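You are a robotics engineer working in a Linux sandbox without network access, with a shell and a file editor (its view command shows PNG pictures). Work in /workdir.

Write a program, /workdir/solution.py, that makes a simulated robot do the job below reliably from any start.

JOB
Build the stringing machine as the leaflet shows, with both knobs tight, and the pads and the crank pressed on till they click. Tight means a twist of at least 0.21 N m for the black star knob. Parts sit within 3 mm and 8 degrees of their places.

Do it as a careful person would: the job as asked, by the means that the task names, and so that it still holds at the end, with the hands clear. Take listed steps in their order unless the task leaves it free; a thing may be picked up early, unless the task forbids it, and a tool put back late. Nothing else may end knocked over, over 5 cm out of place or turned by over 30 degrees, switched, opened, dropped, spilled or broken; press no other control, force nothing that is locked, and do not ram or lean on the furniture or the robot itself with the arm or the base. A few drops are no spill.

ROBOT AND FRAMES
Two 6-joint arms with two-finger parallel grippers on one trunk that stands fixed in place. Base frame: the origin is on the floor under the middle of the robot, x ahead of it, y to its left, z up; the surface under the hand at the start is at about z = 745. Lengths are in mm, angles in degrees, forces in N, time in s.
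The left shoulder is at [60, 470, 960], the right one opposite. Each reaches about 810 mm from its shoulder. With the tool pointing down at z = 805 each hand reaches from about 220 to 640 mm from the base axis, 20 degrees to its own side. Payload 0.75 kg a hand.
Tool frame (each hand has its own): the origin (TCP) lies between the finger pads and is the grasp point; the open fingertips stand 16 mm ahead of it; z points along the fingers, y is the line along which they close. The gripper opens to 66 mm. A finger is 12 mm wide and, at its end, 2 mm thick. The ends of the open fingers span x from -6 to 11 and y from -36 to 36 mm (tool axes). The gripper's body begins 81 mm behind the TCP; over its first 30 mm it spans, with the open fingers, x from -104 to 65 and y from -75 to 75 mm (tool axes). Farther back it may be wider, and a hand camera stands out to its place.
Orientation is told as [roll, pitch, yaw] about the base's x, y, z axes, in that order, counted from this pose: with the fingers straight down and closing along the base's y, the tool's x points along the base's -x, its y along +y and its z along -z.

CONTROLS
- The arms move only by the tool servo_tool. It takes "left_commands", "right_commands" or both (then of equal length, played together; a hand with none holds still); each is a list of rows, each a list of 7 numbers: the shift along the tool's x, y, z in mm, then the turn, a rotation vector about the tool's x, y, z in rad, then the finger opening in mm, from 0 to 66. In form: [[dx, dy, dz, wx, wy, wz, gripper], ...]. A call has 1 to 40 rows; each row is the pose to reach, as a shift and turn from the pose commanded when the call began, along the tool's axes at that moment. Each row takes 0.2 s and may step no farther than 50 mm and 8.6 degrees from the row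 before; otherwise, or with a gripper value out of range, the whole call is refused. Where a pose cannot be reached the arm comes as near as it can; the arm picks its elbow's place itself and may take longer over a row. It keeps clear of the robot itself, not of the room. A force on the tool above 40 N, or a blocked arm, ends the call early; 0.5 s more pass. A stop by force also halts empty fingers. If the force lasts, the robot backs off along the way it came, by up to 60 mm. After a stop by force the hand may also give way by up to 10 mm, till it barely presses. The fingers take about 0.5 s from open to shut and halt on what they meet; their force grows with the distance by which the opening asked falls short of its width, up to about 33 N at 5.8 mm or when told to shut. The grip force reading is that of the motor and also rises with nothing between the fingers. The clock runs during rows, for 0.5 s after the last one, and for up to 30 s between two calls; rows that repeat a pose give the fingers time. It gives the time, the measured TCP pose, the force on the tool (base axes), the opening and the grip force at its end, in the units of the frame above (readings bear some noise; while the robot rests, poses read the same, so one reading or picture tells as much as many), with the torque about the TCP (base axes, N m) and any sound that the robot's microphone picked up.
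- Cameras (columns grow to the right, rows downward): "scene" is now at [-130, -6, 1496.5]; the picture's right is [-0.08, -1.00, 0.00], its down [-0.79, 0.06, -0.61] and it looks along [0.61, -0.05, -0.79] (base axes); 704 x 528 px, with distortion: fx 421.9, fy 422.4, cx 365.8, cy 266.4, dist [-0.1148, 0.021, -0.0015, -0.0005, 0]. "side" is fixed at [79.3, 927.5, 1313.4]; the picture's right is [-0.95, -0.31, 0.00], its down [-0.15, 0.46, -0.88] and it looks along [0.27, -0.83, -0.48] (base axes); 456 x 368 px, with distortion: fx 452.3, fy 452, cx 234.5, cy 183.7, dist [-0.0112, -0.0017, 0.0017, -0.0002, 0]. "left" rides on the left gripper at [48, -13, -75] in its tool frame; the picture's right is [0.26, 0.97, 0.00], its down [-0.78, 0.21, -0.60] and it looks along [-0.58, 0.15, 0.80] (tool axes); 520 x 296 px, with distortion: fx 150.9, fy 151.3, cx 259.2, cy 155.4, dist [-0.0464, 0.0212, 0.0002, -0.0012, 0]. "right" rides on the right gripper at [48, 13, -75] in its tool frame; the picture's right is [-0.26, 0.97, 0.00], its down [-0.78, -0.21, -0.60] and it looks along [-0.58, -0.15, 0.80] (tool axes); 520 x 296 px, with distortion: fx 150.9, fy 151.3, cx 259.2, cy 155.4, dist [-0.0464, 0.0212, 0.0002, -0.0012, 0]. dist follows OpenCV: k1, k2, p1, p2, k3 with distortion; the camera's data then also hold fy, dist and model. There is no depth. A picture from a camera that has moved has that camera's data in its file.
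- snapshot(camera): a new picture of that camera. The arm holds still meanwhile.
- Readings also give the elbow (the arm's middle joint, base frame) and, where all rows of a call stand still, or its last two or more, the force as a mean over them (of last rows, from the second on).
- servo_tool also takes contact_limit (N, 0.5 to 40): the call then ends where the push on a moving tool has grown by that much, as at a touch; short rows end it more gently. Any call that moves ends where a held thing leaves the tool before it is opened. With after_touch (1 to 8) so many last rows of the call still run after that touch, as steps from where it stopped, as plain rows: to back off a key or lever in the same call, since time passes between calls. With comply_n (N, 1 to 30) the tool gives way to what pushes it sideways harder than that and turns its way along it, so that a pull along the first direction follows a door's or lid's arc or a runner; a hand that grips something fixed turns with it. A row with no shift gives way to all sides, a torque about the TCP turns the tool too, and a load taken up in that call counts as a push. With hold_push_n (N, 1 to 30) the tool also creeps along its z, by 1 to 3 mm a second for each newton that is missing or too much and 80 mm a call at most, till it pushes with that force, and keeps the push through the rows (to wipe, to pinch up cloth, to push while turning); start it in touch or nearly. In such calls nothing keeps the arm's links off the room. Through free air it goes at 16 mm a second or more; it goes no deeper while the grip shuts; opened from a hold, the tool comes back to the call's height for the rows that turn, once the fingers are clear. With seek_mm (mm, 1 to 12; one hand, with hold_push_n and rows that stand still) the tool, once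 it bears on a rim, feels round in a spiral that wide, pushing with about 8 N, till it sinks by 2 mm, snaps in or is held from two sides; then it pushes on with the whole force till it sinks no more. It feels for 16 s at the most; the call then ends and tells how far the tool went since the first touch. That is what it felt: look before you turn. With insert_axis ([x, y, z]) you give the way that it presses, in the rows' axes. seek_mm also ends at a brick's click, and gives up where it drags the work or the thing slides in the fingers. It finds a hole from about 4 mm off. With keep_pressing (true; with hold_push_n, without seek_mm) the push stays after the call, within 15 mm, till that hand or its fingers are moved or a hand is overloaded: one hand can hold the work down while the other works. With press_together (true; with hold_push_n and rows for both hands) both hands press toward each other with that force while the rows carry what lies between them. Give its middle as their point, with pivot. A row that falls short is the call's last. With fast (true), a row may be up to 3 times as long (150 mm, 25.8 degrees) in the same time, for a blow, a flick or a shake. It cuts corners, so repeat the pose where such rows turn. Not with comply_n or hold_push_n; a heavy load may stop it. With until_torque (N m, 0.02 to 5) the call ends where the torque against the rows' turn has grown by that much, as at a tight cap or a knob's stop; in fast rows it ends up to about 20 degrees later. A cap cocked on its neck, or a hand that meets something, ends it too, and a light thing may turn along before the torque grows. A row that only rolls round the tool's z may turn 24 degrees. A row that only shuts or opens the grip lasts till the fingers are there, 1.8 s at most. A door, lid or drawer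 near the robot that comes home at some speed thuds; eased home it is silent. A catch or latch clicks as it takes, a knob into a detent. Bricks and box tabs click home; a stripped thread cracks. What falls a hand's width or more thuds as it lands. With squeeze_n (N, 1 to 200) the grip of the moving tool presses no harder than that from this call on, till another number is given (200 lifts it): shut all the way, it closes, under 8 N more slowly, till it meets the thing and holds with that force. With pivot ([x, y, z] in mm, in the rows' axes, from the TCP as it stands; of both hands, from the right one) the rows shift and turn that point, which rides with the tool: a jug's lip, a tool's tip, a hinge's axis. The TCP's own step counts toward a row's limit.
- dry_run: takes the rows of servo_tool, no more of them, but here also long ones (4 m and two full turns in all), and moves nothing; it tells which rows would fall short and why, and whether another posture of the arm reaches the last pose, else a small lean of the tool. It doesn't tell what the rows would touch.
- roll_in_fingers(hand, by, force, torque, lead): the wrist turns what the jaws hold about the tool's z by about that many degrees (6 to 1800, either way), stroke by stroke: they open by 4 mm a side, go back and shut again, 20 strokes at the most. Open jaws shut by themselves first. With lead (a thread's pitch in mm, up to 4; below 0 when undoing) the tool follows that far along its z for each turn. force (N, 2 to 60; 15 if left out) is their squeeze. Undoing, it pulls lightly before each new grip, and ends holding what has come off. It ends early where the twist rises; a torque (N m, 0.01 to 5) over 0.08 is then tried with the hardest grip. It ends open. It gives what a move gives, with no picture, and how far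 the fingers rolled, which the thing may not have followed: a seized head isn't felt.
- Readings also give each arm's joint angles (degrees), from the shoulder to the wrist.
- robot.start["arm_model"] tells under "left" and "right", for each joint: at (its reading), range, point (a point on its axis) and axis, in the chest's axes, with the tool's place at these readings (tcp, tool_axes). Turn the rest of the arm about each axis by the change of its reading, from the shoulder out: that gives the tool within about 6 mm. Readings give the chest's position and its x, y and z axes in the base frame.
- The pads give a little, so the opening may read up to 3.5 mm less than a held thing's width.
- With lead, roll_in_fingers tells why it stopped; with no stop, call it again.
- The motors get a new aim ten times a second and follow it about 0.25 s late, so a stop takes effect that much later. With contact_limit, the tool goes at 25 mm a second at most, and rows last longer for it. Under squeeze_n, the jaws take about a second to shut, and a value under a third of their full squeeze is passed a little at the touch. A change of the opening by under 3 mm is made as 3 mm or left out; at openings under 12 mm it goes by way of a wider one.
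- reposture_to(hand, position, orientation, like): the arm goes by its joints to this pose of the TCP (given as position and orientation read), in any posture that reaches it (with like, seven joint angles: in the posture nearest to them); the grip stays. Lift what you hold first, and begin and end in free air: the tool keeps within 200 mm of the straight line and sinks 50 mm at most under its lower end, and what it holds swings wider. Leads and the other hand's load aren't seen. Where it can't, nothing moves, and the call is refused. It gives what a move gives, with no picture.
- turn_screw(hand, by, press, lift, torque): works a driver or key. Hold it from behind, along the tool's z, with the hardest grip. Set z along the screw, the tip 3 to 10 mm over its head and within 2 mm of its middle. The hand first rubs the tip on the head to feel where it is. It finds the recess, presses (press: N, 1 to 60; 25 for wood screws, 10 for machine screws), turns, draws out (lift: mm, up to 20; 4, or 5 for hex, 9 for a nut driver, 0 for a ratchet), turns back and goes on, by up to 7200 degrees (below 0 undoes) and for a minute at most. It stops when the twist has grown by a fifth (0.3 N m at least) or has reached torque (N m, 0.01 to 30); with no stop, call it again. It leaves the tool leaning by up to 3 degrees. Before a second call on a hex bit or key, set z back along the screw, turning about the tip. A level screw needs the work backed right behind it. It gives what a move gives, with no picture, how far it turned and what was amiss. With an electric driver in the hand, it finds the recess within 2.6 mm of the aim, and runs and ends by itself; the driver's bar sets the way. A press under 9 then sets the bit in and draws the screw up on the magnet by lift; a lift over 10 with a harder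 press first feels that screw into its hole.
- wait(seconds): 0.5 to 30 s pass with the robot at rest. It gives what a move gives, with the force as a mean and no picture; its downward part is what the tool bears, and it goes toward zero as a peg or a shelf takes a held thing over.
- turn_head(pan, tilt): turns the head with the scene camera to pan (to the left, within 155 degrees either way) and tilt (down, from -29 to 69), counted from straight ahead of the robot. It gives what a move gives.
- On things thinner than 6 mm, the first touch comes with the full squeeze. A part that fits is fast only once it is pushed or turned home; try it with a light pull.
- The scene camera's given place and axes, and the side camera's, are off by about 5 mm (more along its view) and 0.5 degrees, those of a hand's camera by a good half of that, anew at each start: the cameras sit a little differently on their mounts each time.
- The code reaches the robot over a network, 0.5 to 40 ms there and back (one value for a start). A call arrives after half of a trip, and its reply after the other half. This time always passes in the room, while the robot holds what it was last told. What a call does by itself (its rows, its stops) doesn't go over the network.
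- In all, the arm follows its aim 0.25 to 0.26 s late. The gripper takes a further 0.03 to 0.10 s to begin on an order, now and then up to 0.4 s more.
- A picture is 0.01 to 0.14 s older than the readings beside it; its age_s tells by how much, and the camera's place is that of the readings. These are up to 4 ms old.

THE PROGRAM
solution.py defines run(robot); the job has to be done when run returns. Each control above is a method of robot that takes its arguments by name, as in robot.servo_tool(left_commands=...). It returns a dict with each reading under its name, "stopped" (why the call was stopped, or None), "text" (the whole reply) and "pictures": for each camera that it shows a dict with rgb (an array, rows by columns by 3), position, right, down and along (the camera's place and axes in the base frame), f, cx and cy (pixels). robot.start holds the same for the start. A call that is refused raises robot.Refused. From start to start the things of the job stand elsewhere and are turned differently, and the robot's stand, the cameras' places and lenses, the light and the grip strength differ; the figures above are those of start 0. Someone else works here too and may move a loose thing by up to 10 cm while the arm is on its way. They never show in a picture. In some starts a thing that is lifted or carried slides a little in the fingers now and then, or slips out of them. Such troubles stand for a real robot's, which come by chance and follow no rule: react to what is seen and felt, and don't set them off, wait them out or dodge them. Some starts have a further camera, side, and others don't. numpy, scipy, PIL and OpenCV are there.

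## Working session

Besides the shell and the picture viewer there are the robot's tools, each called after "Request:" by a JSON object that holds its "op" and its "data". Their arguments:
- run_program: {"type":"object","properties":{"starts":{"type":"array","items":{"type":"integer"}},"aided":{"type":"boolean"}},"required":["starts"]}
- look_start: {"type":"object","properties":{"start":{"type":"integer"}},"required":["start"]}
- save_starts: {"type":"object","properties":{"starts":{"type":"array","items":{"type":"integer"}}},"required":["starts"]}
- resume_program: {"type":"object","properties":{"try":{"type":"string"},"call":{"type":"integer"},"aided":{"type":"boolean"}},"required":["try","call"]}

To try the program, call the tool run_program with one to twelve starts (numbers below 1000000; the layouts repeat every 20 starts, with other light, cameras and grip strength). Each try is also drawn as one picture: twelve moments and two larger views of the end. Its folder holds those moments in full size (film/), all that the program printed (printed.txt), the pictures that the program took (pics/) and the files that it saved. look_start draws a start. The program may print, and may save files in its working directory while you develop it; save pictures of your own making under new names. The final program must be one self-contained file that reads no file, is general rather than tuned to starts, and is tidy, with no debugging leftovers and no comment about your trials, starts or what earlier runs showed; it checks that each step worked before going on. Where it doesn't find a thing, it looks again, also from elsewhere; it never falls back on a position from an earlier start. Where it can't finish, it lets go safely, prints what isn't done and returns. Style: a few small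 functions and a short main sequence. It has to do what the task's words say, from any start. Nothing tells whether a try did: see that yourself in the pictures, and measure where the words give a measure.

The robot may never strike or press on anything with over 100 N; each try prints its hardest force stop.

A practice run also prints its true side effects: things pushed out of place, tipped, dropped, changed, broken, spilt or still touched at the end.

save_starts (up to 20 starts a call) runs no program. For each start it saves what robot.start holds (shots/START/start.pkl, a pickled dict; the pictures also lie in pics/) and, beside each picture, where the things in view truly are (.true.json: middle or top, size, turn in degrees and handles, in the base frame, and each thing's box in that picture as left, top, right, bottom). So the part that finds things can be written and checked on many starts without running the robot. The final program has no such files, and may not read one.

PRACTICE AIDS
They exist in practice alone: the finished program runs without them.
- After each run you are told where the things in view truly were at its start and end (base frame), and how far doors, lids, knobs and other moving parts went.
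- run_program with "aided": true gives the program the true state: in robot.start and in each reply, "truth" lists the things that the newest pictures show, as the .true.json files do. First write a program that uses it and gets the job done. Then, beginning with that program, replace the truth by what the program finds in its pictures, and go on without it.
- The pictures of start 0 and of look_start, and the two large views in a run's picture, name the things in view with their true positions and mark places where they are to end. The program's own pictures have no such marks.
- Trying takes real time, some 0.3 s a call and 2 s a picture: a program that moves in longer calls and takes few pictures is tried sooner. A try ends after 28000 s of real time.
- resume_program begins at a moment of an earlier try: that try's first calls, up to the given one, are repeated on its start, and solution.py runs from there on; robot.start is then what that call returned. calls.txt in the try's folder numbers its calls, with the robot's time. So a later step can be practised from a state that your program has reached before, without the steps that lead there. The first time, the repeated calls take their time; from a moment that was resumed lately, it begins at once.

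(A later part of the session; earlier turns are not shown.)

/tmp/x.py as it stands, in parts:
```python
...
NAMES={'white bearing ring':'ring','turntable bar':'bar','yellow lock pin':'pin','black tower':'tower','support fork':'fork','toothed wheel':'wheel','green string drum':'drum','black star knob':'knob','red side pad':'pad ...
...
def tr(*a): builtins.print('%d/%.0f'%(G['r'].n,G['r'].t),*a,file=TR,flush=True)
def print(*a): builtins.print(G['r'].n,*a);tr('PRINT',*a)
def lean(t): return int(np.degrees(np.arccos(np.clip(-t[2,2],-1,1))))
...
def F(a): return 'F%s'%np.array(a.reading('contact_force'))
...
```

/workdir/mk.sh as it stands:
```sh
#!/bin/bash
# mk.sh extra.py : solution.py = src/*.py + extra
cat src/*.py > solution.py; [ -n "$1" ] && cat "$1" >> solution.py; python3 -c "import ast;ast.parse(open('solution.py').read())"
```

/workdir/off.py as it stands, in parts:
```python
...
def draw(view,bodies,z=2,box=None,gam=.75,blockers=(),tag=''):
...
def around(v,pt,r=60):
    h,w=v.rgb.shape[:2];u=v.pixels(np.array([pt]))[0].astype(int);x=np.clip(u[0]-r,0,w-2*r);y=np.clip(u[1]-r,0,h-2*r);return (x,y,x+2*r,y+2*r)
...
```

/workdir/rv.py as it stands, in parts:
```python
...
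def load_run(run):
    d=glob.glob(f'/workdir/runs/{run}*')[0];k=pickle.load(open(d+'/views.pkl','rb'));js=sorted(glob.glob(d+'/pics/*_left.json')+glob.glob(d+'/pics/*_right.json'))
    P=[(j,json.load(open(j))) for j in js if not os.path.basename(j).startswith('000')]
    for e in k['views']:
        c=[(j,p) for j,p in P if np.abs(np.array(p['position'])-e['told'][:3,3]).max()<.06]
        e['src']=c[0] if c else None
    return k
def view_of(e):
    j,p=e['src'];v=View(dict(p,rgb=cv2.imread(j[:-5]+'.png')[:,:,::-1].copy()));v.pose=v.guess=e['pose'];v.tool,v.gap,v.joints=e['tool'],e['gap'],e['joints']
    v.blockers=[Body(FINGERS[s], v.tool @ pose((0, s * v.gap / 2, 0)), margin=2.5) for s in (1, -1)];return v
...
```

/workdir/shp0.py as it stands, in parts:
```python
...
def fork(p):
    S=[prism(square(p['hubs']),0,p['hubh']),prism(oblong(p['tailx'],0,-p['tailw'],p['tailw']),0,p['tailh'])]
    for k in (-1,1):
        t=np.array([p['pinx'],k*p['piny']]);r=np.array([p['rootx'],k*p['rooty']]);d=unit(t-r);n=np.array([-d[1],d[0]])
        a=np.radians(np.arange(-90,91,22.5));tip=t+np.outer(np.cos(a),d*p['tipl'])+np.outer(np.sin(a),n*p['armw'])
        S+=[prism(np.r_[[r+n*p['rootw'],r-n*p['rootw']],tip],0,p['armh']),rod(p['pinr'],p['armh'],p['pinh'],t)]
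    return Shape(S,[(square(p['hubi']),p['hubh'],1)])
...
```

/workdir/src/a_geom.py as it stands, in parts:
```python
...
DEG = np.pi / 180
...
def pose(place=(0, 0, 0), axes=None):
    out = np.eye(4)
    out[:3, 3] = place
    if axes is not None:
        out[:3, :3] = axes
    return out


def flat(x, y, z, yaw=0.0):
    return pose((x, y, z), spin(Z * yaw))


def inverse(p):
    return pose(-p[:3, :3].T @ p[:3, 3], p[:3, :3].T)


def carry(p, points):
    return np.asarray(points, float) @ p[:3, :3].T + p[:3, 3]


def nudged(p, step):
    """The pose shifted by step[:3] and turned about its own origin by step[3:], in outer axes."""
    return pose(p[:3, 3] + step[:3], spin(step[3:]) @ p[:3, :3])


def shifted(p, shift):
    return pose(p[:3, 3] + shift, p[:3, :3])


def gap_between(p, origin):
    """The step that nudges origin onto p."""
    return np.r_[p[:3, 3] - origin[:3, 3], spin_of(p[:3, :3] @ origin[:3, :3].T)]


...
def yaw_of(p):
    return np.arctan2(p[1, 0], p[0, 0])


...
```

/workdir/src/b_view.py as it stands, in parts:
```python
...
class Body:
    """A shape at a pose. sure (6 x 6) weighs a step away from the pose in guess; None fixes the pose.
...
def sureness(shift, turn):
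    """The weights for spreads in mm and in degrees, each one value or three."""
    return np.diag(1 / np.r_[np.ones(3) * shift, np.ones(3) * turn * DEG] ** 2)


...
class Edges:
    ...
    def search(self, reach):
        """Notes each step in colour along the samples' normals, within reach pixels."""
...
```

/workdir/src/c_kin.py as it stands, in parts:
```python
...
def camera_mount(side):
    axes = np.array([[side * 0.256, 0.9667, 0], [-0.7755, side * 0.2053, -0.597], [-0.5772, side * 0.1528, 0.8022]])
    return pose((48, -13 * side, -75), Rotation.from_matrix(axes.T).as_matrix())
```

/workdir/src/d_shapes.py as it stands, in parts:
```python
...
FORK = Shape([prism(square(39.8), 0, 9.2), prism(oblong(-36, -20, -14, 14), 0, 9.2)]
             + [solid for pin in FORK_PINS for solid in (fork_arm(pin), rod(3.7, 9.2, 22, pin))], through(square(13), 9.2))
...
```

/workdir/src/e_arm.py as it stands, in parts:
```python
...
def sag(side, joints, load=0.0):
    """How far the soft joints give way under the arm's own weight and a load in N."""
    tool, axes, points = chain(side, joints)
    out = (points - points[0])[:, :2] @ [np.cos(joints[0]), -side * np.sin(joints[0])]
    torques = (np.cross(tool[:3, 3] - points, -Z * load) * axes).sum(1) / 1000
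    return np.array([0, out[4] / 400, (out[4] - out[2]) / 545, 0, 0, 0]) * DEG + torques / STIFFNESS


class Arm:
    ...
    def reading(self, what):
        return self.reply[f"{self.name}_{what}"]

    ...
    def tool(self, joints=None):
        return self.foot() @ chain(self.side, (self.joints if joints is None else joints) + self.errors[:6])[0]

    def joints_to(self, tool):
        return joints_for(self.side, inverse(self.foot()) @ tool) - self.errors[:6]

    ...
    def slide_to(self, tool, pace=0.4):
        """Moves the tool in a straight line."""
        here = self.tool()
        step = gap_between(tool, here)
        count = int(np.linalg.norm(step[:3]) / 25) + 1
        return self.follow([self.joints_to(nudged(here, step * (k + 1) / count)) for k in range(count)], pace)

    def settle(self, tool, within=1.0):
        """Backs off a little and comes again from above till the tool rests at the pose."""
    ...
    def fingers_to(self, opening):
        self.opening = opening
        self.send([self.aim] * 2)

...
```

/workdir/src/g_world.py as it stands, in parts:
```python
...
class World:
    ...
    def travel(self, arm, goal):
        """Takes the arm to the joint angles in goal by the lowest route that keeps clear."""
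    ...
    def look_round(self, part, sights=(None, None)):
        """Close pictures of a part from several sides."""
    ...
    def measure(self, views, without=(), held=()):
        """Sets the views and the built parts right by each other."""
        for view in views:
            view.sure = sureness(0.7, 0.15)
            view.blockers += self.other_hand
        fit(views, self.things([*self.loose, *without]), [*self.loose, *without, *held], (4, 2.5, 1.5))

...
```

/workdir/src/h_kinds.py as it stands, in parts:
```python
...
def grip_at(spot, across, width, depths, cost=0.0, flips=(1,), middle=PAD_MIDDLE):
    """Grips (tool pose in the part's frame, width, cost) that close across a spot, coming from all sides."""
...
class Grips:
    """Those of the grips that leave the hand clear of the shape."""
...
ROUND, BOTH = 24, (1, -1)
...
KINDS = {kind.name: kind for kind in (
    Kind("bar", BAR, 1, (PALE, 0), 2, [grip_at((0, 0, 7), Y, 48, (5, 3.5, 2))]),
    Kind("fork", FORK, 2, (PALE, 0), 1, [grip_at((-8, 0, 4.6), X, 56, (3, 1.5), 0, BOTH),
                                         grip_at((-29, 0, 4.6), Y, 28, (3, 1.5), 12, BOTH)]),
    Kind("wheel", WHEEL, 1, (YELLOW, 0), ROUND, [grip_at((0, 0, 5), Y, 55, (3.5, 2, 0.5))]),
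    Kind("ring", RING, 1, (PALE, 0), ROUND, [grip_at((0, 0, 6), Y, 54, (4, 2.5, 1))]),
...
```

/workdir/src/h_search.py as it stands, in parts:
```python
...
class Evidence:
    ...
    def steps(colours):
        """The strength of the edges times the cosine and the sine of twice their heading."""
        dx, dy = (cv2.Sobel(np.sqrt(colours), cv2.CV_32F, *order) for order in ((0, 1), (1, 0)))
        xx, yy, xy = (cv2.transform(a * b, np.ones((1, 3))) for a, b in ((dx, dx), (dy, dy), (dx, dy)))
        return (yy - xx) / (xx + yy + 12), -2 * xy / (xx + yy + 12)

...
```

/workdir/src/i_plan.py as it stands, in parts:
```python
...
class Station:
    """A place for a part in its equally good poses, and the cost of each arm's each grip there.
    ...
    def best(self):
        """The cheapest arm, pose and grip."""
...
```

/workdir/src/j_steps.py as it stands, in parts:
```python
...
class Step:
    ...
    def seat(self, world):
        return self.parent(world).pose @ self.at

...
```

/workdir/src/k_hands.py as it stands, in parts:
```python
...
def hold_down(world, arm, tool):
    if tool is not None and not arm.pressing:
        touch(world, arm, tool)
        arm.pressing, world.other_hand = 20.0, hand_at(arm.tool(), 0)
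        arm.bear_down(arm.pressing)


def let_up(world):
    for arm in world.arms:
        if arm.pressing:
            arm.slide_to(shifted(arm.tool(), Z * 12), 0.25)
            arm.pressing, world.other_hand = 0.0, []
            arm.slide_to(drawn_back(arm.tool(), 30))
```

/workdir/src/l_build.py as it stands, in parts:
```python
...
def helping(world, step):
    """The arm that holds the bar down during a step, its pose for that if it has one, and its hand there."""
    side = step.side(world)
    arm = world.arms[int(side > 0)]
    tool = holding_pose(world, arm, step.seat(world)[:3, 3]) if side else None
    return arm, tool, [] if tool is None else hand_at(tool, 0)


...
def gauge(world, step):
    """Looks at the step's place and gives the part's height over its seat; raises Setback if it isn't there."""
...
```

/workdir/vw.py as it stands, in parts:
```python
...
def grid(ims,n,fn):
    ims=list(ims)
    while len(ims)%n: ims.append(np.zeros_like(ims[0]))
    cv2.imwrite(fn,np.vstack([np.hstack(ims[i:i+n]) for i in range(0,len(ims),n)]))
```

View /workdir/v/pm.png

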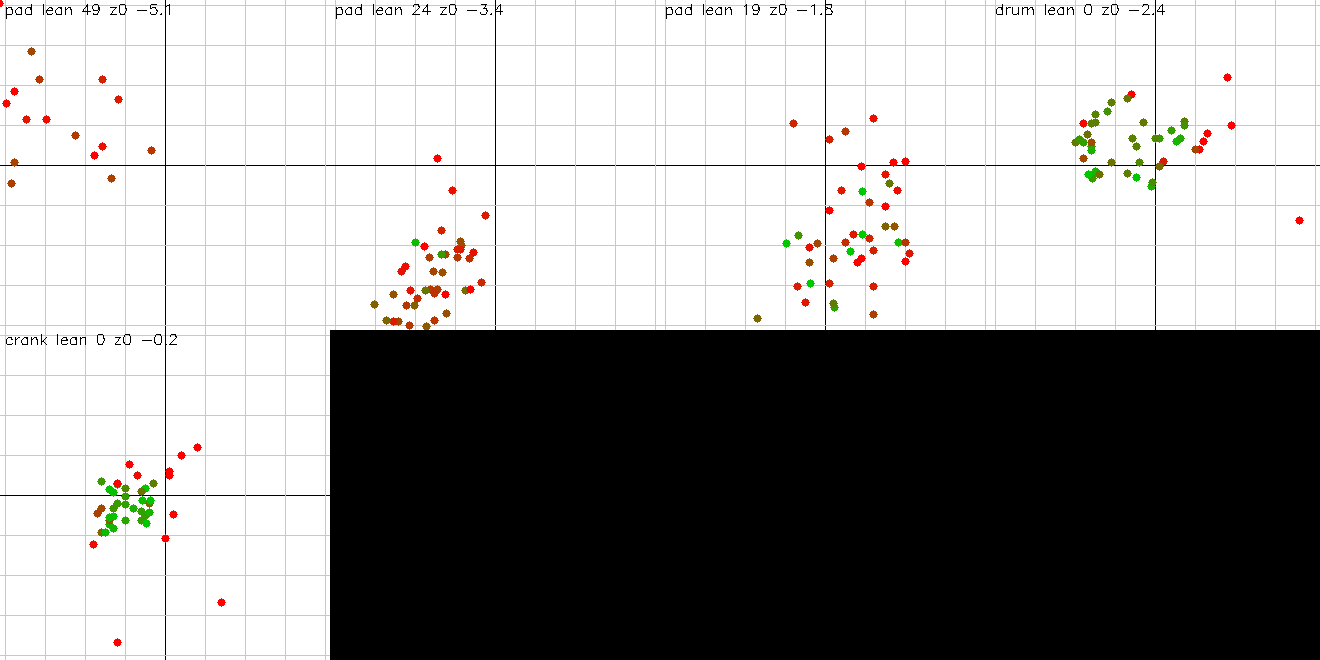

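```bash
cd /workdir && cat > xc.py <<'E'

def show(w,tag,arm):
    G['r'].snapshot(camera='scene');tr(tag,[(NAMES[t['name']],t['centre'],t['yaw'],t['tilt']) for t in G['r'].truth if NAMES.get(t['name']) in('bar','tower','fork','knob','pin') and t['centre'][2]>795],'M',arm.reading('ft_torque'),F(arm))
def build(w,steps):
    step=steps[5];fork=step.part;L,R=w.arms
    show(w,'free',L);gauge(w,step)
    helper,holding,beside=helping(w,steps[7]);hold_down(w,helper,holding);show(w,'held',L)
    v=w.look_round(fork);bar=steps[1].part;sure=bar.sure;bar.sure=sureness([.5,.5,1],[1,1,1.5]);w.measure(v);tr('bar',gap_between(inverse(steps[1].seat(w))@bar.pose,np.eye(4))*D,gap_between(inverse(step.seat(w))@fork.pose,np.eye(4))*D)
    grips=Grips(FORK,grip_at((-8,0,4.6),X,56,(3,1.5),0,BOTH));st=Station(w,fork,fork.pose,40,True,1,beside,grips);i=st.best();tool=st.tools[i[1:]]
    L.opening=66.;w.travel(L,L.joints_to(shifted(tool,Z*40)));L.slide_to(shifted(tool,Z*12));L.settle(shifted(tool,Z*12));L.slide_to(tool,.2);L.fingers_to(0);show(w,'grip %.1f lean %d'%(L.gap,lean(tool)),L)
    for a in (-2,-4,-6,-8):
        L.slide_to(fork.pose@flat(0,0,0,a*DEG)@inverse(fork.pose)@tool,.1);show(w,'turn %d %.1f gap %.1f'%(a,np.degrees(yaw_of(L.tool()@inverse(tool))),L.gap),L)
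    L.fingers_to(66.);L.slide_to(shifted(L.tool(),Z*40));let_up(w);show(w,'end',L)
E
sed -i "s/^RESUME=.*/RESUME=('028_start41',441)/" dbg.py; cat dbg.py xc.py > /tmp/x.py; ./mk.sh /tmp/x.py
```

```text
(no output)
```

Request:
{"op": "resume_program", "data": {"try": "028_start41", "call": 441, "aided": true}}

```text
start 41: the program ran to its end; ended at 1386 s after 46 calls; force stops 0; side effects: none; picture: runs/032_start41/film.png
truly, at the start (base frame, mm): white bearing ring middle [271.0, 392.0, 758.0], turned -53.0 degrees; turntable bar middle [339.0, 0.0, 786.0], turned 106.0 degrees; yellow lock pin middle [313.0, 297.0, 775.0], turned 96.0 degrees; black tower middle [435.0, 438.0, 773.0], turned 83.0 degrees; support fork middle [638.0, 312.0, 763.0], turned -84.0 degrees; black tower middle [421.0, -476.0, 776.0], turned -59.0 degrees; support fork middle [597.0, -343.0, 765.0], turned -100.0 degrees; toothed wheel middle [320.0, -325.0, 759.0], turned 44.0 degrees; green string drum middle [435.0, -320.0, 771.0], turned 89.0 degrees; black star knob middle [464.0, 329.0, 765.0], turned 161.0 degrees; red side pad middle [370.0, 296.0, 764.0], turned -42.0 degrees; red side pad middle [309.0, 215.0, 755.0], turned 140.0 degrees; black star knob middle [451.0, -393.0, 765.0], turned 89.0 degrees; red side pad middle [278.0, -507.0, 754.0], turned -39.0 degrees; red side pad middle [311.0, -422.0, 764.0], turned -17.0 degrees; winding crank middle [370.0, -424.0, 774.0], turned -91.0 degrees
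truly, at the end (base frame, mm): white bearing ring middle [486.0, 25.0, 785.0], turned 57.0 degrees; turntable bar middle [487.0, 26.0, 832.0], turned 89.0 degrees; yellow lock pin middle [486.0, -35.0, 804.0], turned -80.0 degrees; black tower middle [490.0, 175.0, 827.0], turned 1.0 degrees; support fork middle [489.0, 167.0, 861.0], turned -90.0 degrees; black tower middle [485.0, -124.0, 827.0], turned 179.0 degrees; support fork middle [484.0, -115.0, 861.0], turned 89.0 degrees; toothed wheel middle [320.0, -325.0, 759.0], turned 44.0 degrees; green string drum middle [435.0, -320.0, 771.0], turned 89.0 degrees; black star knob middle [489.0, 176.0, 871.0], turned 120.0 degrees; red side pad middle [370.0, 296.0, 764.0], turned -42.0 degrees; red side pad middle [309.0, 215.0, 755.0], turned 140.0 degrees; black star knob middle [451.0, -393.0, 765.0], turned 89.0 degrees; red side pad middle [278.0, -507.0, 754.0], turned -39.0 degrees; red side pad middle [311.0, -422.0, 764.0], turned -17.0 degrees; winding crank middle [370.0, -424.0, 774.0], turned -91.0 degrees
487 not done: knob, pad, pad, pad, pad, wheel, drum, crank
calls 487 robot 1386 s real 56 s
```

```bash
cd /workdir && cut -c1-520 runs/032*/trace.txt | tr -d "'"; sed -n '/^def equations/,/^def fit/p' src/b_view.py; grep -n "class Body" -A12 src/*.py
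```

```text
442/0 free [(bar, [487.0, 26.0, 832.0], 90.0, 0), (pin, [486.0, -35.0, 804.0], -79.0, 0), (tower, [488.0, 176.0, 827.0], 2.0, 0), (fork, [488.0, 167.0, 861.0], -85.0, 0), (tower, [486.0, -124.0, 827.0], 180.0, 0), (fork, [485.0, -115.0, 861.0], 90.0, 0), (knob, [488.0, 176.0, 871.0], 123.0, 0)] M [0.12, 0.09, -0.02] F[13.4 -3.8  0.3]
446/1294 gauge fork 0.5 [-0.4 -0.3 -0.  -0.  -0.   4.9] m 0.57 T[ 1.3 -2.5  0.3] y-85 t0
458/1327   bear right 20.0 F[ 0.4 -1.1 26.1]
459/1327 held [(bar, [487.0, 25.0, 832.0], 90.0, 1), (pin, [486.0, -34.0, 803.0], -79.0, 0), (tower, [487.0, 175.0, 830.0], 2.0, 1), (fork, [488.0, 166.0, 863.0], -85.0, 1), (tower, [486.0, -125.0, 825.0], 180.0, 1), (fork, [486.0, -116.0, 859.0], 90.0, 1), (knob, [487.0, 174.0, 873.0], 123.0, 1)] M [-0.07, 0.0, 0.08] F[3.2 1.8 1.3]
463/1340 bar [-0.7  0.3  1.5  0.3  0.7 -0.2] [-0.1  0.   0.  -0.  -0.   5.1]
471/1354 grip 55.4 lean 0 [(bar, [486.0, 25.0, 832.0], 90.0, 1), (pin, [486.0, -35.0, 803.0], -79.0, 1), (tower, [487.0, 175.0, 830.0], 2.0, 1), (fork, [488.0, 166.0, 863.0], -85.0, 1), (tower, [487.0, -125.0, 825.0], 180.0, 1), (fork, [486.0, -116.0, 859.0], 90.0, 1), (knob, [487.0, 174.0, 873.0], 123.0, 1)] M [-0.12, -0.29, -0.14] F[-5.7  6.3  2.3]
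473/1355 turn -2 -0.6 gap 55.4 [(bar, [486.0, 25.0, 832.0], 90.0, 1), (pin, [486.0, -35.0, 803.0], -79.0, 1), (tower, [487.0, 175.0, 830.0], 2.0, 1), (fork, [488.0, 166.0, 863.0], -85.0, 1), (tower, [486.0, -125.0, 825.0], 180.0, 1), (fork, [485.0, -117.0, 859.0], 90.0, 1), (knob, [487.0, 174.0, 874.0], 123.0, 1)] M [0.22, -0.22, 0.74] F[-7.2  5.3 -4.8]
475/1358 turn -4 -2.3 gap 55.4 [(bar, [487.0, 25.0, 832.0], 89.0, 1), (pin, [486.0, -35.0, 803.0], -79.0, 1), (tower, [489.0, 175.0, 830.0], 1.0, 1), (fork, [489.0, 166.0, 863.0], -86.0, 1), (tower, [485.0, -125.0, 825.0], 179.0, 1), (fork, [485.0, -116.0, 859.0], 89.0, 1), (knob, [488.0, 174.0, 873.0], 122.0, 1)] M [0.27, 0.0, 0.97] F[ 2.5 -2.2 -2.8]
477/1360 turn -6 -4.1 gap 55.4 [(bar, [487.0, 25.0, 832.0], 89.0, 1), (pin, [485.0, -35.0, 803.0], -79.0, 1), (tower, [489.0, 175.0, 830.0], 1.0, 1), (fork, [489.0, 166.0, 863.0], -88.0, 1), (tower, [485.0, -125.0, 825.0], 179.0, 1), (fork, [484.0, -116.0, 859.0], 89.0, 1), (knob, [489.0, 174.0, 873.0], 121.0, 1)] M [-0.16, -0.09, 0.84] F[ 3.8 -3.4 -1.4]
479/1362 turn -8 -5.8 gap 55.4 [(bar, [487.0, 25.0, 832.0], 89.0, 1), (pin, [485.0, -35.0, 803.0], -79.0, 1), (tower, [489.0, 175.0, 830.0], 1.0, 1), (fork, [489.0, 166.0, 863.0], -89.0, 1), (tower, [484.0, -125.0, 825.0], 179.0, 1), (fork, [484.0, -116.0, 859.0], 89.0, 1), (knob, [489.0, 174.0, 874.0], 120.0, 1)] M [0.08, 0.07, 0.97] F[ 5.8 -3.8 -2.5]
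484/1368 end [(bar, [487.0, 26.0, 832.0], 89.0, 0), (pin, [486.0, -35.0, 804.0], -80.0, 0), (tower, [490.0, 175.0, 827.0], 1.0, 0), (fork, [489.0, 167.0, 861.0], -90.0, 0), (tower, [485.0, -124.0, 827.0], 179.0, 0), (fork, [484.0, -115.0, 861.0], 89.0, 0), (knob, [489.0, 176.0, 871.0], 120.0, 0)] M [-0.15, -0.07, 0.07] F[ 0.1  1.1 -4.6]
487/1386 PRINT not done: knob, pad, pad, pad, pad, wheel, drum, crank
def equations(found, free, tolerance, arm):
    """The normal equations of the edges for a step of each free thing and, last, of the arm's errors."""
    slots = {id(thing): slice(6 * k, 6 * k + 6) for k, thing in enumerate(free)}
    size = 6 * len(free) + (len(arm.errors) if arm else 0)
    weights, pull = np.zeros((size, size)), np.zeros(size)
    for edges in found:
        points, view = edges.points(), edges.view
        apart, trust = edges.misfit(points, tolerance)
        slopes, effect = edges.slopes(points), np.zeros((len(points), size))
        for thing, share in [(view, -1)] + [(b, edges.owner[:, None] == k) for k, b in enumerate(edges.bodies)]:
            if id(thing) in slots:
                effect[:, slots[id(thing)]] = share * np.c_[slopes, np.cross(points - thing.pose[:3, 3], slopes)]
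        if arm:
            effect[:, 6 * len(free):] = effect[:, slots[id(view)]] @ arm.camera_steps(view.joints)[1]
        weighed = effect.T * (trust * edges.weight / (0.4 + 0.4 * tolerance ** 2))
        weights, pull = weights + weighed @ effect, pull + weighed @ apart
    for thing in free:
        effect, guess = np.zeros((6, size)), thing.parent.pose @ thing.guess if thing.parent else thing.guess
        effect[:, slots[id(thing)]] = np.eye(6)
        if id(thing.parent) in slots:
            effect[:, slots[id(thing.parent)]] = -levered(guess[:3, 3] - thing.parent.pose[:3, 3])
        weighed = effect.T @ thing.sure
        weights, pull = weights + weighed @ effect, pull - weighed @ gap_between(thing.pose, guess)
    if arm:
        weights[6 * len(free):, 6 * len(free):] += np.diag(ERROR_SPREADS ** -2)
        pull[6 * len(free):] -= arm.errors * ERROR_SPREADS ** -2
    return weights, pull


def fit(views, bodies, blockers=(), reaches=(4, 2.5, 1.5), outline=False, arm=None, still=False):
src/b_view.py:6:class Body:
src/b_view.py-7-    """A shape at a pose. sure (6 x 6) weighs a step away from the pose in guess; None fixes the pose.
src/b_view.py-8-
src/b_view.py-9-    With a parent, guess is told in the parent's frame.
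src/b_view.py-10-    """
src/b_view.py-11-
src/b_view.py-12-    def __init__(self, shape, at, sure=None, margin=-0.25):
src/b_view.py-13-        self.shape, self.pose, self.guess, self.sure, self.margin = shape, at, at, sure, margin
src/b_view.py-14-        self.parent = None
src/b_view.py-15-
src/b_view.py-16-
src/b_view.py-17-def sureness(shift, turn):
src/b_view.py-18-    """The weights for spreads in mm and in degrees, each one value or three."""
```

```bash
cd /workdir
awk '/===== knob/{n++} n==2' runs/028_start46/trace.txt | head -24 | cut -c1-170; echo; grep -A3 "force on" runs/028_start4[136]/trace.txt | cut -c11-190 | head -14
```

```text
438/1244 ===== knob
446/1266   bear left 20.0 F[ 1.3 -1.2 28.8]
453/1285 take knob right True merit 0.56 lean 9 open 46 gap 27.1 [ 461.1 -381.1  765. ]
456/1297  sight in_hand [ 2.2  0.4 -0.3  0.1  2.9  0. ] view [ 0.7 -0.   0.2 -0.   0.   0. ]
460/1306  hover lean 13 [ 0.3  0.1  0.3 -0.  -0.1  0.2]
462/1320    > the right : [-4.3, -4.1, -5.9] stop 3 (right hand): sank; 
463/1322   bear left 20.0 F[-5.1  4.9 19.3]
463/1322  lower False [-2.3 -2.4 11.9  1.3 -0.5  0.8] F[-4.1 -2.8  0.2]
467/1327  sight in_hand [ 1.   0.4 -0.8 -0.   2.  -0.1] view [ 0.5 -0.2  0.1  0.  -0.   0. ]
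474/1340  hover lean 15 [ 1.4  1.1  0.6  0.  -0.   0.2]
476/1359    > the right : [-1.8, -0.4, -0.2]
476/1359  lower False [ 2.   0.9 16.8  0.9 -0.5 -0.1] F[-8.5 -5.5  8.4]
480/1363  sight in_hand [ 0.5  0.2 -0.7 -0.   0.2 -0. ] view [ 0.4 -0.1  0.3  0.  -0.1 -0. ]
487/1375  hover lean 15 [ 2.  -3.  -0.4 -0.1 -0.3 -0.4]
489/1394    > the right : [-2.1, -0.2, -0.6]
489/1394  lower False [ 1.7 -2.3 17.9  1.  -1.1 -0.2] F[-2.5 -1.   8.8]
490/1396 PRINT trying again: the knob doesn't go on
498/1420  sight in_hand [-0.2  0.1 -0.2 -0.1 -1.2 -0. ] view [ 0.9 -0.1  0.2 -0.2 -0.   0. ]
501/1426  hover lean 14 [ 0.5 -0.7 -0.2 -0.2  0.   0. ]
504/1431 put [323.2 -33.3 745. ] [0. 0. 1.]
511/1455 inspect knob 0.57 False [326.9 -28.1 755.2] [-0.1 -0.2  1. ] T[-5.  -0.8  0.8] y179 t0
521/1491   bear left 20.0 F[-5.8  6.4 26.4]
521/1491 PRINT trying again: the right arm has no clear way
530/1508   bear left 20.0 F[-6.4  6.4 26.5]

tart41/trace.txt:532/1572    > stop 1 (left hand): the force on the tool passed its limit at 40 N (the readings are from after the stop); 
tart41/trace.txt-533/1574   bear left 20.0 F[ 1.4 -2.6 21.7]
tart41/trace.txt-577/1713    > stop 7 (right hand): the torque grew by the amount asked; 
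tart41/trace.txt-578/1715   bear left 20.0 F[ 3.1 -3.9 21.3]

tart43/trace.txt:1215/3324    > stop 1 (left hand): the force on the tool passed its limit at 40 N (the readings are from after the stop); 
tart43/trace.txt-1216/3326 put [279.1 354.7 754. ] [-0. -0.  1.]
tart43/trace.txt-1223/3344 inspect pad 0.70 True [275.5 356.2 764. ] [0. 0. 1.] T[-3.2 -1.3  0. ] y-11 t0
tart43/trace.txt-1232/3376   bear right 20.0 F[-4.4 -5.1 29. ]

tart46/trace.txt:115/355    > the left : [0.1, -0.3, -0.4] stop 3 (left hand): the force on the tool passed its limit at 40 N (the readings are from after the stop); 
tart46/trace.txt-115/355  lower True [ 0.9 -0.3  0.3  0.   0.4 -0.5] F[12.3 -9.9  3.1]
tart46/trace.txt-122/367 gauge bar 1.2 [ 0.2  0.5  0.   0.   0.  -0.4] m 0.67 T[-4.7 -0.8  0.3] y-90 t0
tart46/trace.txt-122/367 ===== straighten
```

```bash
cd /workdir && awk '/===== pad/{n++} n==3' runs/028_start45/trace.txt | head -24 | cut -c1-170; echo;  awk '/===== pad/{n++} n==2' runs/028_start48/trace.txt | head -20 | cut -c1-170
```

```text
694/1976 ===== pad
700/1990   bear right 20.0 F[-3.9 -2.5 28.4]
706/2010 take pad left True merit 0.71 lean 20 open 36 gap 16.7 [360.8 245.8 764. ]
709/2024  sight in_hand [-0.1  0.2 -0.   0.  -0.8 -0. ] view [ 0.1 -0.1  1.1 -0.1 -0.1 -0.1]
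716/2036  hover lean 19 [-6.3 -2.5 -0.5  0.   0.6 -0.6]
718/2040  lower True [-6.8 -5.6  3.4 -0.5  0.3 -0.4] F[ 2.8 -4.7  5.9]
725/2054   bear left 3 F[-12.3  10.9  24.3]
726/2056   bear left 3 F[-5.4  4.7 26.2]
727/2058   bear left 3 F[-13.5  12.6  27.6]
728/2060   bear left 3 F[-14.   13.3  28.2]
729/2062   bear left 3 F[-1.5  0.  34.4]
730/2063  press False F[-0.5 -0.3 10.2]
739/2087 PRINT trying again: the pad isn't in its place
749/2105 found 5 views [('pad', 487, 3, 790, 0.66)] missing []
758/2139   bear right 20.0 F[ 2.2  0.5 29.7]
770/2167 take pad left True merit 0.66 lean 20 open 36 gap 16.7 [320.8 148.7 764. ]
773/2181  sight in_hand [-1.2  0.3  2.6  0.1 -0.7 -0. ] view [ 0.1 -0.1  1.  -0.1 -0.1 -0.1]
776/2186  hover lean 19 [ 0.  -0.2  0.3 -0.5 -0.2  0.2]
778/2192    > the left : [2.8, 0.3, -10.5] stop 3 (left hand): sank; 
779/2194   bear right 20.0 F[ 3.3  2.4 20.3]
780/2196  lower True [ 5.4 -2.6  3.6 -0.  -0.2 -0.3] F[-14.6  13.3   1.7]
784/2204    > heard: snap
784/2204   bear left 3 F[ 1.6  1.5 16. ]
785/2205  press True F[-4.5  4.3  1.6]

648/1874 ===== pad
660/1915   bear left 20.0 F[-8.6 10.  26.5]
667/1931 take pad right True merit 0.71 lean 19 open 36 gap 16.7 [ 237.1 -278.3  764. ]
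670/1948  sight in_hand [-1.5  0.2  3.9  0.  -1.   0. ] view [-0.3  0.1 -0.4  0.  -0.   0.1]
676/1959  hover lean 21 [ 0.3 -0.1  0.3  0.1  0.1 -0.1]
678/1963  lower False [ 2.1  0.4  6.8  0.6 -0.5  0. ] F[4.5 1.5 9.2]
681/1966  sight in_hand [-0.  -0.  -0.1 -0.  -1.1 -0. ] view [-0.5  0.  -0.3  0.  -0.   0. ]
688/1979  hover lean 22 [-0.3  0.3  0.5 -0.1 -0.  -0. ]
690/1983  lower False [ 2.8  1.5  8.6  0.6 -0.8  0. ] F[-0.3 -0.3  7.3]
693/1986  sight in_hand [-0.7  0.1  4.1 -0.   1.8  0. ] view [-0.6  0.2 -0.4  0.  -0.   0. ]
697/1994  hover lean 20 [ 0.3 -0.3  1.   0.2 -0.2 -0.2]
699/1998  lower True [ 0.8  0.7  3.1  0.3 -0.4 -0.1] F[5.2 3.9 7.4]
704/2008    > heard: snap
704/2008   bear right 3 F[ 8.3  6.2 16.9]
705/2009  press True F[5.6 4.3 6.8]
715/2036 gauge pad 0.8 [ 0.2 -0.3  0.   0.  -0.  -0. ] m 0.65 T[-3.9  1.   1.1] y44 t0
```

```bash
cd /workdir && python3 - <<'E'
from rv import *
np.set_printoptions(precision=2,suppress=True,linewidth=200)
for run,lo,hi,side in (('028_start45',706,718,1),('028_start46',480,488,-1)):
    k=pickle.load(open(f'runs/{run}/views.pkl','rb'))
    for n,s,act,adr,load,aim,j,F,raw in k['calls']:
        if lo<=n<=hi and s==side: print(n,int(adr),np.degrees(j),np.degrees(aim-j+sag(s,j)))
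E
grep -h "hover" runs/028*/trace.txt | sed 's/.*\[//;s/\]//' | awk '{d=sqrt($1*$1+$2*$2); n++; if(d>1)a++; if(d>2)b++; if(d>4)c++} END{print n,a,b,c}'; python3 rv.py 028_start46 455 481 3
```

```text
706 0 [ 29.71  16.39 119.96  27.31  41.96 -91.4 ] [ 0.12 -0.63 -0.4   0.13 -0.1   0.15]
707 0 [ 38.66  26.67  76.74  10.54  63.47 -36.28] [ 0.4   0.77 -0.55 -0.29 -0.18  0.47]
708 0 [45.03 46.47 47.27 -1.06 65.97  1.96] [ 0.24  1.21 -0.82 -0.3  -0.24  0.18]
710 0 [45.1  48.24 46.51 -1.61 65.8   2.26] [ 0.29  0.63 -0.18 -0.02 -0.21  0.42]
711 0 [45.09 48.28 48.34 -1.59 64.02  2.76] [ 0.29  0.83  0.19  0.31  0.02 -0.02]
712 0 [45.   48.67 46.88 -1.24 65.18  2.32] [ 0.37  0.52  0.91  0.01 -0.43  0.29]
713 0 [45.08 48.44 47.52 -1.37 65.08  2.45] [ 0.33  0.67  0.69  0.05 -0.44  0.21]
714 0 [45.02 48.75 46.89 -1.47 65.11  2.43] [ 0.4   0.38  1.28  0.11 -0.54  0.22]
715 0 [44.69 48.84 47.45 -2.07 65.07  2.57] [ 0.75  0.18  1.13  0.7  -0.58  0.08]
716 0 [45.52 48.05 48.21 -1.01 64.97  2.25] [ 0.24  0.67  0.35  0.12 -0.54  0.35]
717 0 [45.6  48.53 49.33 -0.91 63.35  2.49] [-0.44  0.66  0.83 -0.28 -1.01  0.09]
718 0 [45.75 48.62 50.17 -0.96 61.83  2.57] [-0.59  0.88  0.75 -0.22 -0.56 -0.01]
481 0 [40.64 33.13 72.37 -4.99 60.28  6.88] [ 0.22  0.53  0.69 -0.24 -0.39 -0.13]
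482 0 [40.34 33.34 73.27 -5.1  58.78  7.05] [ 0.5   0.73  0.87  0.1  -0.47  0.31]
483 0 [40.22 33.63 72.84 -5.27 59.14  7.  ] [ 0.71  0.48  1.25  0.26 -0.44  0.37]
484 0 [40.32 33.25 73.53 -5.15 58.91  6.95] [ 0.75  0.76  0.67  0.22 -0.15  0.43]
485 0 [40.43 33.13 73.7  -5.36 59.09  7.06] [ 0.74  0.95  0.19  0.44 -0.04  0.36]
486 0 [40.61 33.77 72.28 -4.75 59.7   6.68] [ 0.61  0.43  1.15 -0.06 -0.58  0.74]
487 0 [40.29 33.26 73.53 -5.45 58.85  7.28] [ 0.91  0.65  0.59  0.35 -0.07  0.43]
488 0 [40.31 33.21 73.97 -5.69 57.69  7.79] [ 0.9   1.53  1.28  0.53 -0.88  0.03]
197 39 14 3
```

View /workdir/v/rv.png

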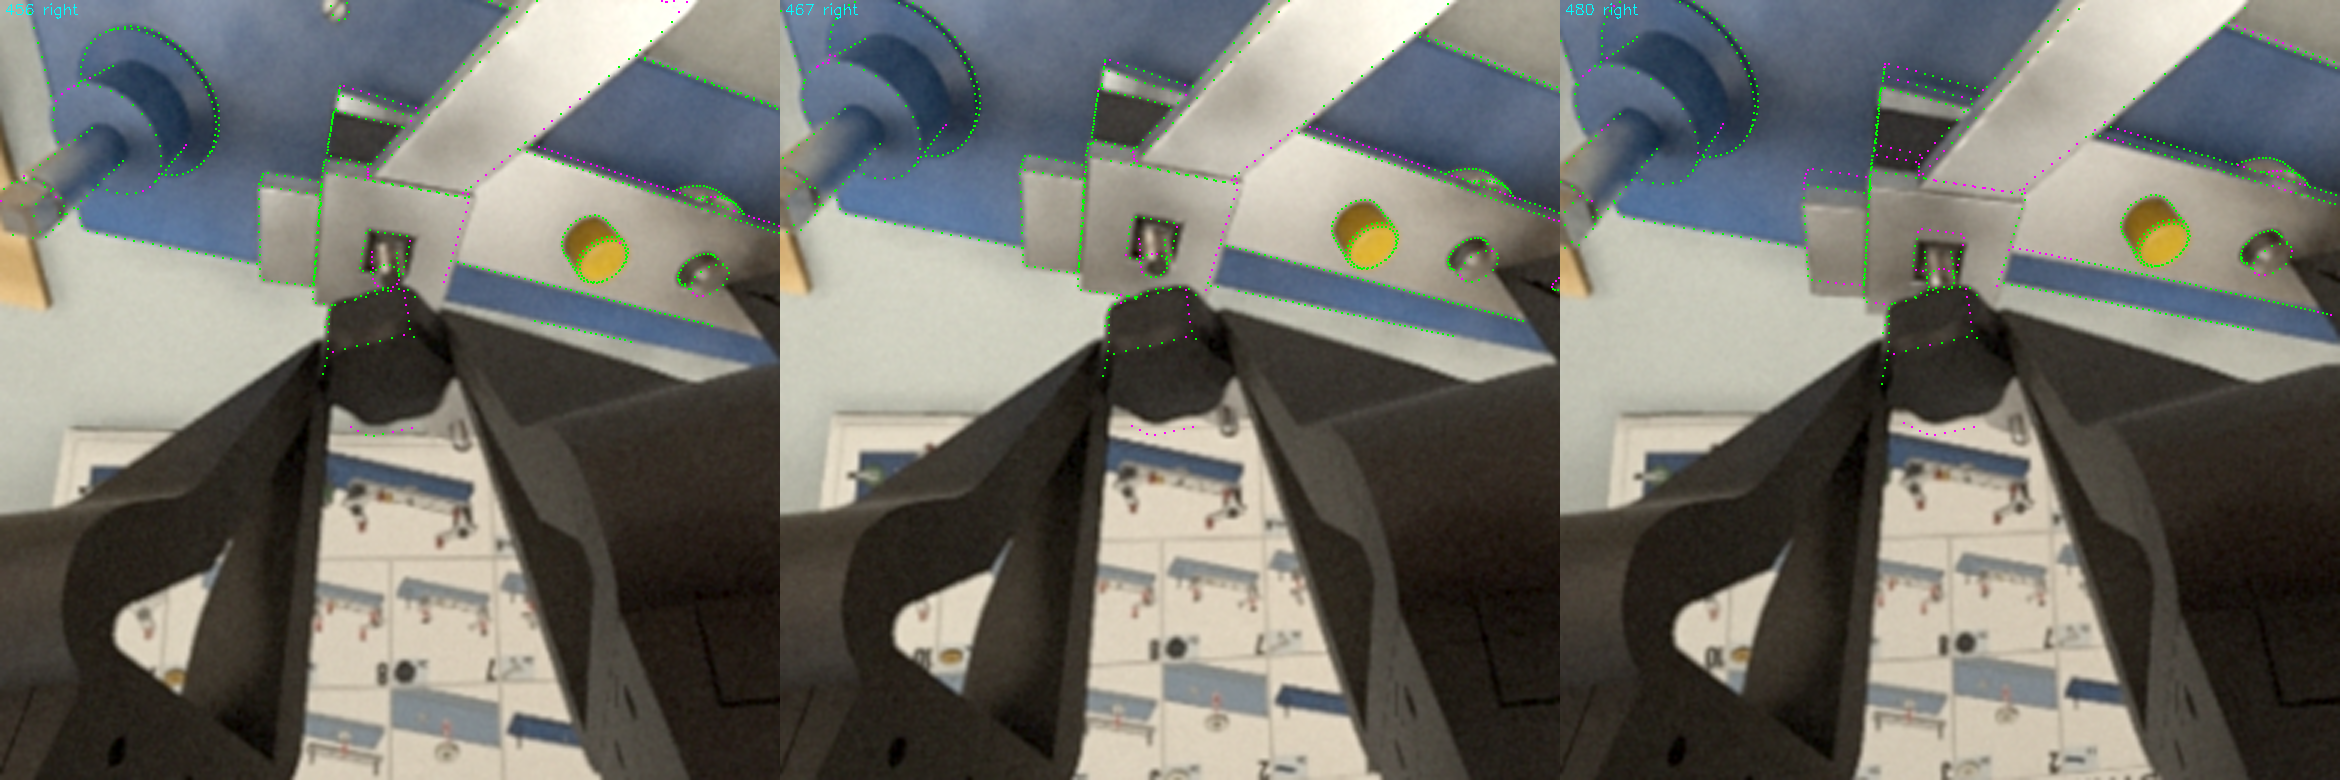

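```bash
cd /workdir && cat > st2.py <<'E'
import sys,re,glob,collections
R=collections.defaultdict(list)
for d in sorted(glob.glob('runs/%s*'%sys.argv[1])):
    try: L=open(d+'/trace.txt').read().split('\n')
    except: continue
    kind=None
    for l in L:
        m=re.search(r'take (\w+) \w+ True.*lean (\d+)',l)
        if m: kind,lean=m[1],m[2]
        m=re.search(r'sight in_hand \[(.*?)\]',l)
        if m and kind:
            v=[float(x) for x in m[1].split()];R[kind].append('%s:%.1f,%.1f,%.0f'%(lean,v[0],v[2],v[4]));kind=None
for k,v in R.items(): print(k,' '.join(v[:28]))
E
python3 st2.py 028; sed -n '/^class Edges/,/^def equations/p' src/b_view.py; sed -n '/^def agreement/,$p' src/b_view.py; grep -n "def circle" -A4 src/a_geom.py
```

```text
ring 5:0.7,0.2,-2 20:-0.2,-0.6,-1 0:0.6,0.0,-0 29:-0.9,1.3,-0 3:0.6,0.6,0 10:0.6,0.9,-1 10:0.0,0.2,-2 10:-0.1,0.3,-1 17:0.5,-0.6,1 20:0.1,0.2,-1 20:-0.3,1.5,-1
bar 20:-0.1,0.4,-0 0:-1.4,0.9,-1 0:-0.6,-0.2,-1 19:0.4,-0.1,-1 10:0.2,-0.1,-0 0:0.2,0.1,-0 9:0.1,0.1,-1 9:-0.1,0.4,-0
pin 29:0.1,0.0,-0 9:-0.9,0.3,-2 50:1.2,0.2,1 29:-0.5,-0.9,-2 19:1.8,-3.7,-0 20:2.4,-4.5,-1 20:3.3,-7.2,-0 0:1.2,0.1,2 40:-0.6,-0.3,0 49:-0.7,-0.2,3 10:-1.8,0.6,-2 40:-1.4,-1.3,-1 30:0.3,-0.4,-0
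tower 8:-0.5,-0.9,1 9:0.4,0.2,0 0:-1.1,0.7,-0 29:-0.1,0.0,0 8:0.7,2.3,3 0:-0.6,0.3,-0 0:-0.3,0.6,-0 10:-0.2,2.9,3 0:-0.5,0.3,-0 10:-0.2,0.5,0 0:-0.2,2.9,3 19:-1.1,-0.5,-2 0:-0.1,0.5,1 0:-0.3,0.2,0
fork 15:0.4,-0.5,1 0:0.2,-1.5,-0 0:-0.6,0.2,-0 9:-0.4,-0.1,-1 9:-0.4,0.9,-0 20:-0.6,1.5,0 0:0.4,-0.8,0 0:-0.7,-1.3,0 1:-0.8,1.2,-2 0:-0.1,-0.1,0 15:-0.1,0.2,0 0:0.1,-0.2,-0 9:1.2,-0.4,0 9:0.1,-2.0,-1 4:0.1,-1.1,-1 0:0.7,-1.3,-0
knob 0:0.4,0.5,-2 10:-0.9,0.3,-4 9:0.8,-1.4,-2 19:-0.9,1.1,-2 9:2.8,-0.9,7 0:-0.1,0.3,0 0:2.3,-0.0,6 9:2.2,-0.3,3 19:0.0,-3.5,-2 10:-1.0,0.3,-3 0:3.2,-0.2,6 10:-0.7,1.0,-3 9:1.1,1.3,4 0:1.4,0.6,-2
pad 9:1.6,-3.8,4 39:-1.2,-0.5,1 30:-0.2,-0.2,-0 20:0.7,-3.4,2 19:-0.2,-0.3,0 20:-0.7,-0.6,-2 20:0.3,0.3,-1 20:-0.8,-0.5,-2 10:0.5,0.1,0 40:0.2,0.5,-1 40:-0.6,0.2,-1 40:0.1,0.5,-0 0:0.7,0.2,-1 10:2.1,-7.1,0 10:2.4,-7.3,4 29:-0.1,-0.1,-1 40:-0.3,0.0,-1 9:0.7,-3.5,-0 9:-0.6,0.0,-0 20:-0.1,-0.0,-1 20:-1.2,2.6,-1 29:-0.2,-0.1,-0 40:0.3,0.0,0 19:-1.5,3.9,-1 0:-0.5,0.2,0 0:-0.6,0.4,1 9:-0.2,0.3,1 30:-1.9,3.5,-0
wheel 9:0.3,-0.6,2 0:0.0,0.4,0 0:-0.0,0.9,-1
drum 9:-0.1,0.2,-1 0:-0.1,-0.6,-1 0:0.6,-0.6,-0
crank 39:-0.3,-1.4,-3 10:0.2,0.3,0 40:0.1,-2.0,-2 0:-0.3,0.2,-1 39:0.1,-0.9,-2 0:0.9,0.4,1
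class Edges:
    """The edge samples of some bodies that a view shows, and the picture's edges near them."""

    def __init__(self, view, bodies, blockers=(), outline=False):
        self.view, self.bodies = view, bodies
        picks = [body.shape.facing(carry(inverse(body.pose), view.pose[:3, 3]), outline) for body in bodies]
        self.owner = np.concatenate([np.full(len(p), i) for i, p in enumerate(picks)])
        self.index = np.concatenate(picks)
        self.local = np.vstack([b.shape.points[p] for b, p in zip(bodies, picks)])
        steps = np.vstack([b.shape.tangents[p] * b.shape.lengths[p, None] @ b.pose[:3, :3].T
                           for b, p in zip(bodies, picks)])
        points = self.points()
        self.at = view.pixels(points)
        along = (view.pixels(points + 0.1 * steps) - self.at) * 10
        self.normal = unit(along[:, ::-1] * [1, -1])
        self.weight = np.minimum(np.linalg.norm(along, axis=1) / 3, 1)
        self.keep(view.inside(self.at))
        self.keep(view.unhidden(self.points(), [*bodies, *blockers, *view.blockers]))

    def keep(self, rows):
        for name in ("owner", "index", "local", "at", "normal", "weight"):
            setattr(self, name, getattr(self, name)[rows])

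    def points(self):
        poses = np.array([body.pose for body in self.bodies])[self.owner]
        return np.einsum("nij,nj->ni", poses[:, :3, :3], self.local) + poses[:, :3, 3]

    def search(self, reach):
        """Notes each step in colour along the samples' normals, within reach pixels."""
        offsets = np.arange(-np.ceil(reach) - 1.5, np.ceil(reach) + 1.6, 0.5)
        line = self.at[:, None] + self.normal[:, None] * offsets[:, None]
        beside = (self.normal[:, ::-1] * [1, -1])[:, None]
        colours = sum(self.view.colours(line + beside * k) for k in (-1, 0, 1)) / 3
        slope = np.linalg.norm(colours[:, 2:] - colours[:, :-2], axis=2)
        slope /= np.sqrt(colours[:, 1:-1].mean(2) / 150 + 0.25)
        low, mid, high = slope[:, :-2], slope[:, 1:-1], slope[:, 2:]
        self.found = offsets[2:-2] + 0.25 * (low - high) / np.minimum(low - 2 * mid + high, -1e-6)
        self.strength = np.where((mid > low) & (mid >= high), np.clip((mid - 3) / 12, 0, 1), 0)
        self.strength *= np.sqrt(mid / (slope.max(1, keepdims=True) + 1e-6))
        self.found = np.where(self.strength > 0, self.found, 0)

    def misfit(self, points, tolerance):
        """Each sample's distance from its likeliest edge in pixels, and the trust in that edge."""
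        moved = ((self.view.pixels(points) - self.at) * self.normal).sum(1)
        apart = self.found - moved[:, None]
        trust = self.strength / (1 + (apart / tolerance) ** 2) ** 2
        rows, best = np.arange(len(points)), trust.argmax(1)
        return apart[rows, best], trust[rows, best]

    def slopes(self, points):
        """How each sample's pixel moves along its normal for a shift of its point."""
        axes = self.view.pose[:3, :3]
        local = (points - self.view.pose[:3, 3]) @ axes
        scaled = self.normal * self.view.focal / local[:, 2:]
        return np.c_[scaled, -(scaled * local[:, :2]).sum(1) / local[:, 2]] @ axes.T


def equations(found, free, tolerance, arm):
def agreement(views, bodies, blockers=()):
    """The length of model edge that the pictures bear out, and the length in view, in steps of 3 pixels."""
    borne, shown = 0.0, 1e-6
    for view in views:
        edges = Edges(view, bodies, blockers)
        if len(edges.at):
            edges.search(1.5)
            borne += edges.misfit(edges.points(), 1.2)[1] @ edges.weight
            shown += edges.weight.sum()
    return borne, shown
80:def circle(radius, at=(0, 0), sides=32):
81-    angles = (np.arange(sides) + 0.5) * 2 * np.pi / sides
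82-    return radius * (1 + 3.3 / sides ** 2) * np.c_[np.cos(angles), np.sin(angles)] + at
83-
84-
```

```bash
cd /workdir && cat > ih.py <<'E'
from rv import *
import re
def first_sights(pat,kinds):
    for d in sorted(glob.glob('runs/%s*'%pat)):
        if not os.path.exists(d+'/views.pkl'): continue
        k=load_run(os.path.basename(d));kind=None
        for l in open(d+'/trace.txt'):
            m=re.search(r'take (\w+) \w+ True.*lean (\d+)',l)
            if m: kind,lean=m[1],m[2]
            m=re.search(r'sight in_hand \[(.*?)\]',l)
            if m and kind:
                g=np.array([float(x) for x in m[1].split()])*[1,1,1,DEG,DEG,DEG];n=int(l.split('/')[0]);e=[e for e in k['views'] if e['n']==n][0]
                if kind in kinds and e['src']:
                    h=e['held'][e['hand']=='right'];mount=nudged(camera_mount(1 if e['hand']=='left' else -1),k['errors'][e['hand']=='right'][12:])
                    yield d[-2:],n,kind,lean,g,e,k,e['pose']@inverse(mount),nudged(h[1],-g)
                kind=None
if __name__=='__main__':
    ims=[]
    for s,n,kind,lean,g,e,k,tool,pre in first_sights('028',('pad','pin')):
        if abs(g[2])>2.5 or len(ims)%4==3:
            v=view_of(e);b=Body(KINDS[kind].shape,tool@pre);v.blockers=[]
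            ims.append(draw(v,[b],4,around(v,carry(b.pose,b.shape.middle),36),tag='%s %d l%s z%.0f'%(s,n,lean,g[2])))
    grid(ims[:12],6,'v/rv.png')
E
python3 ih.py
```

```text
(no output)
```

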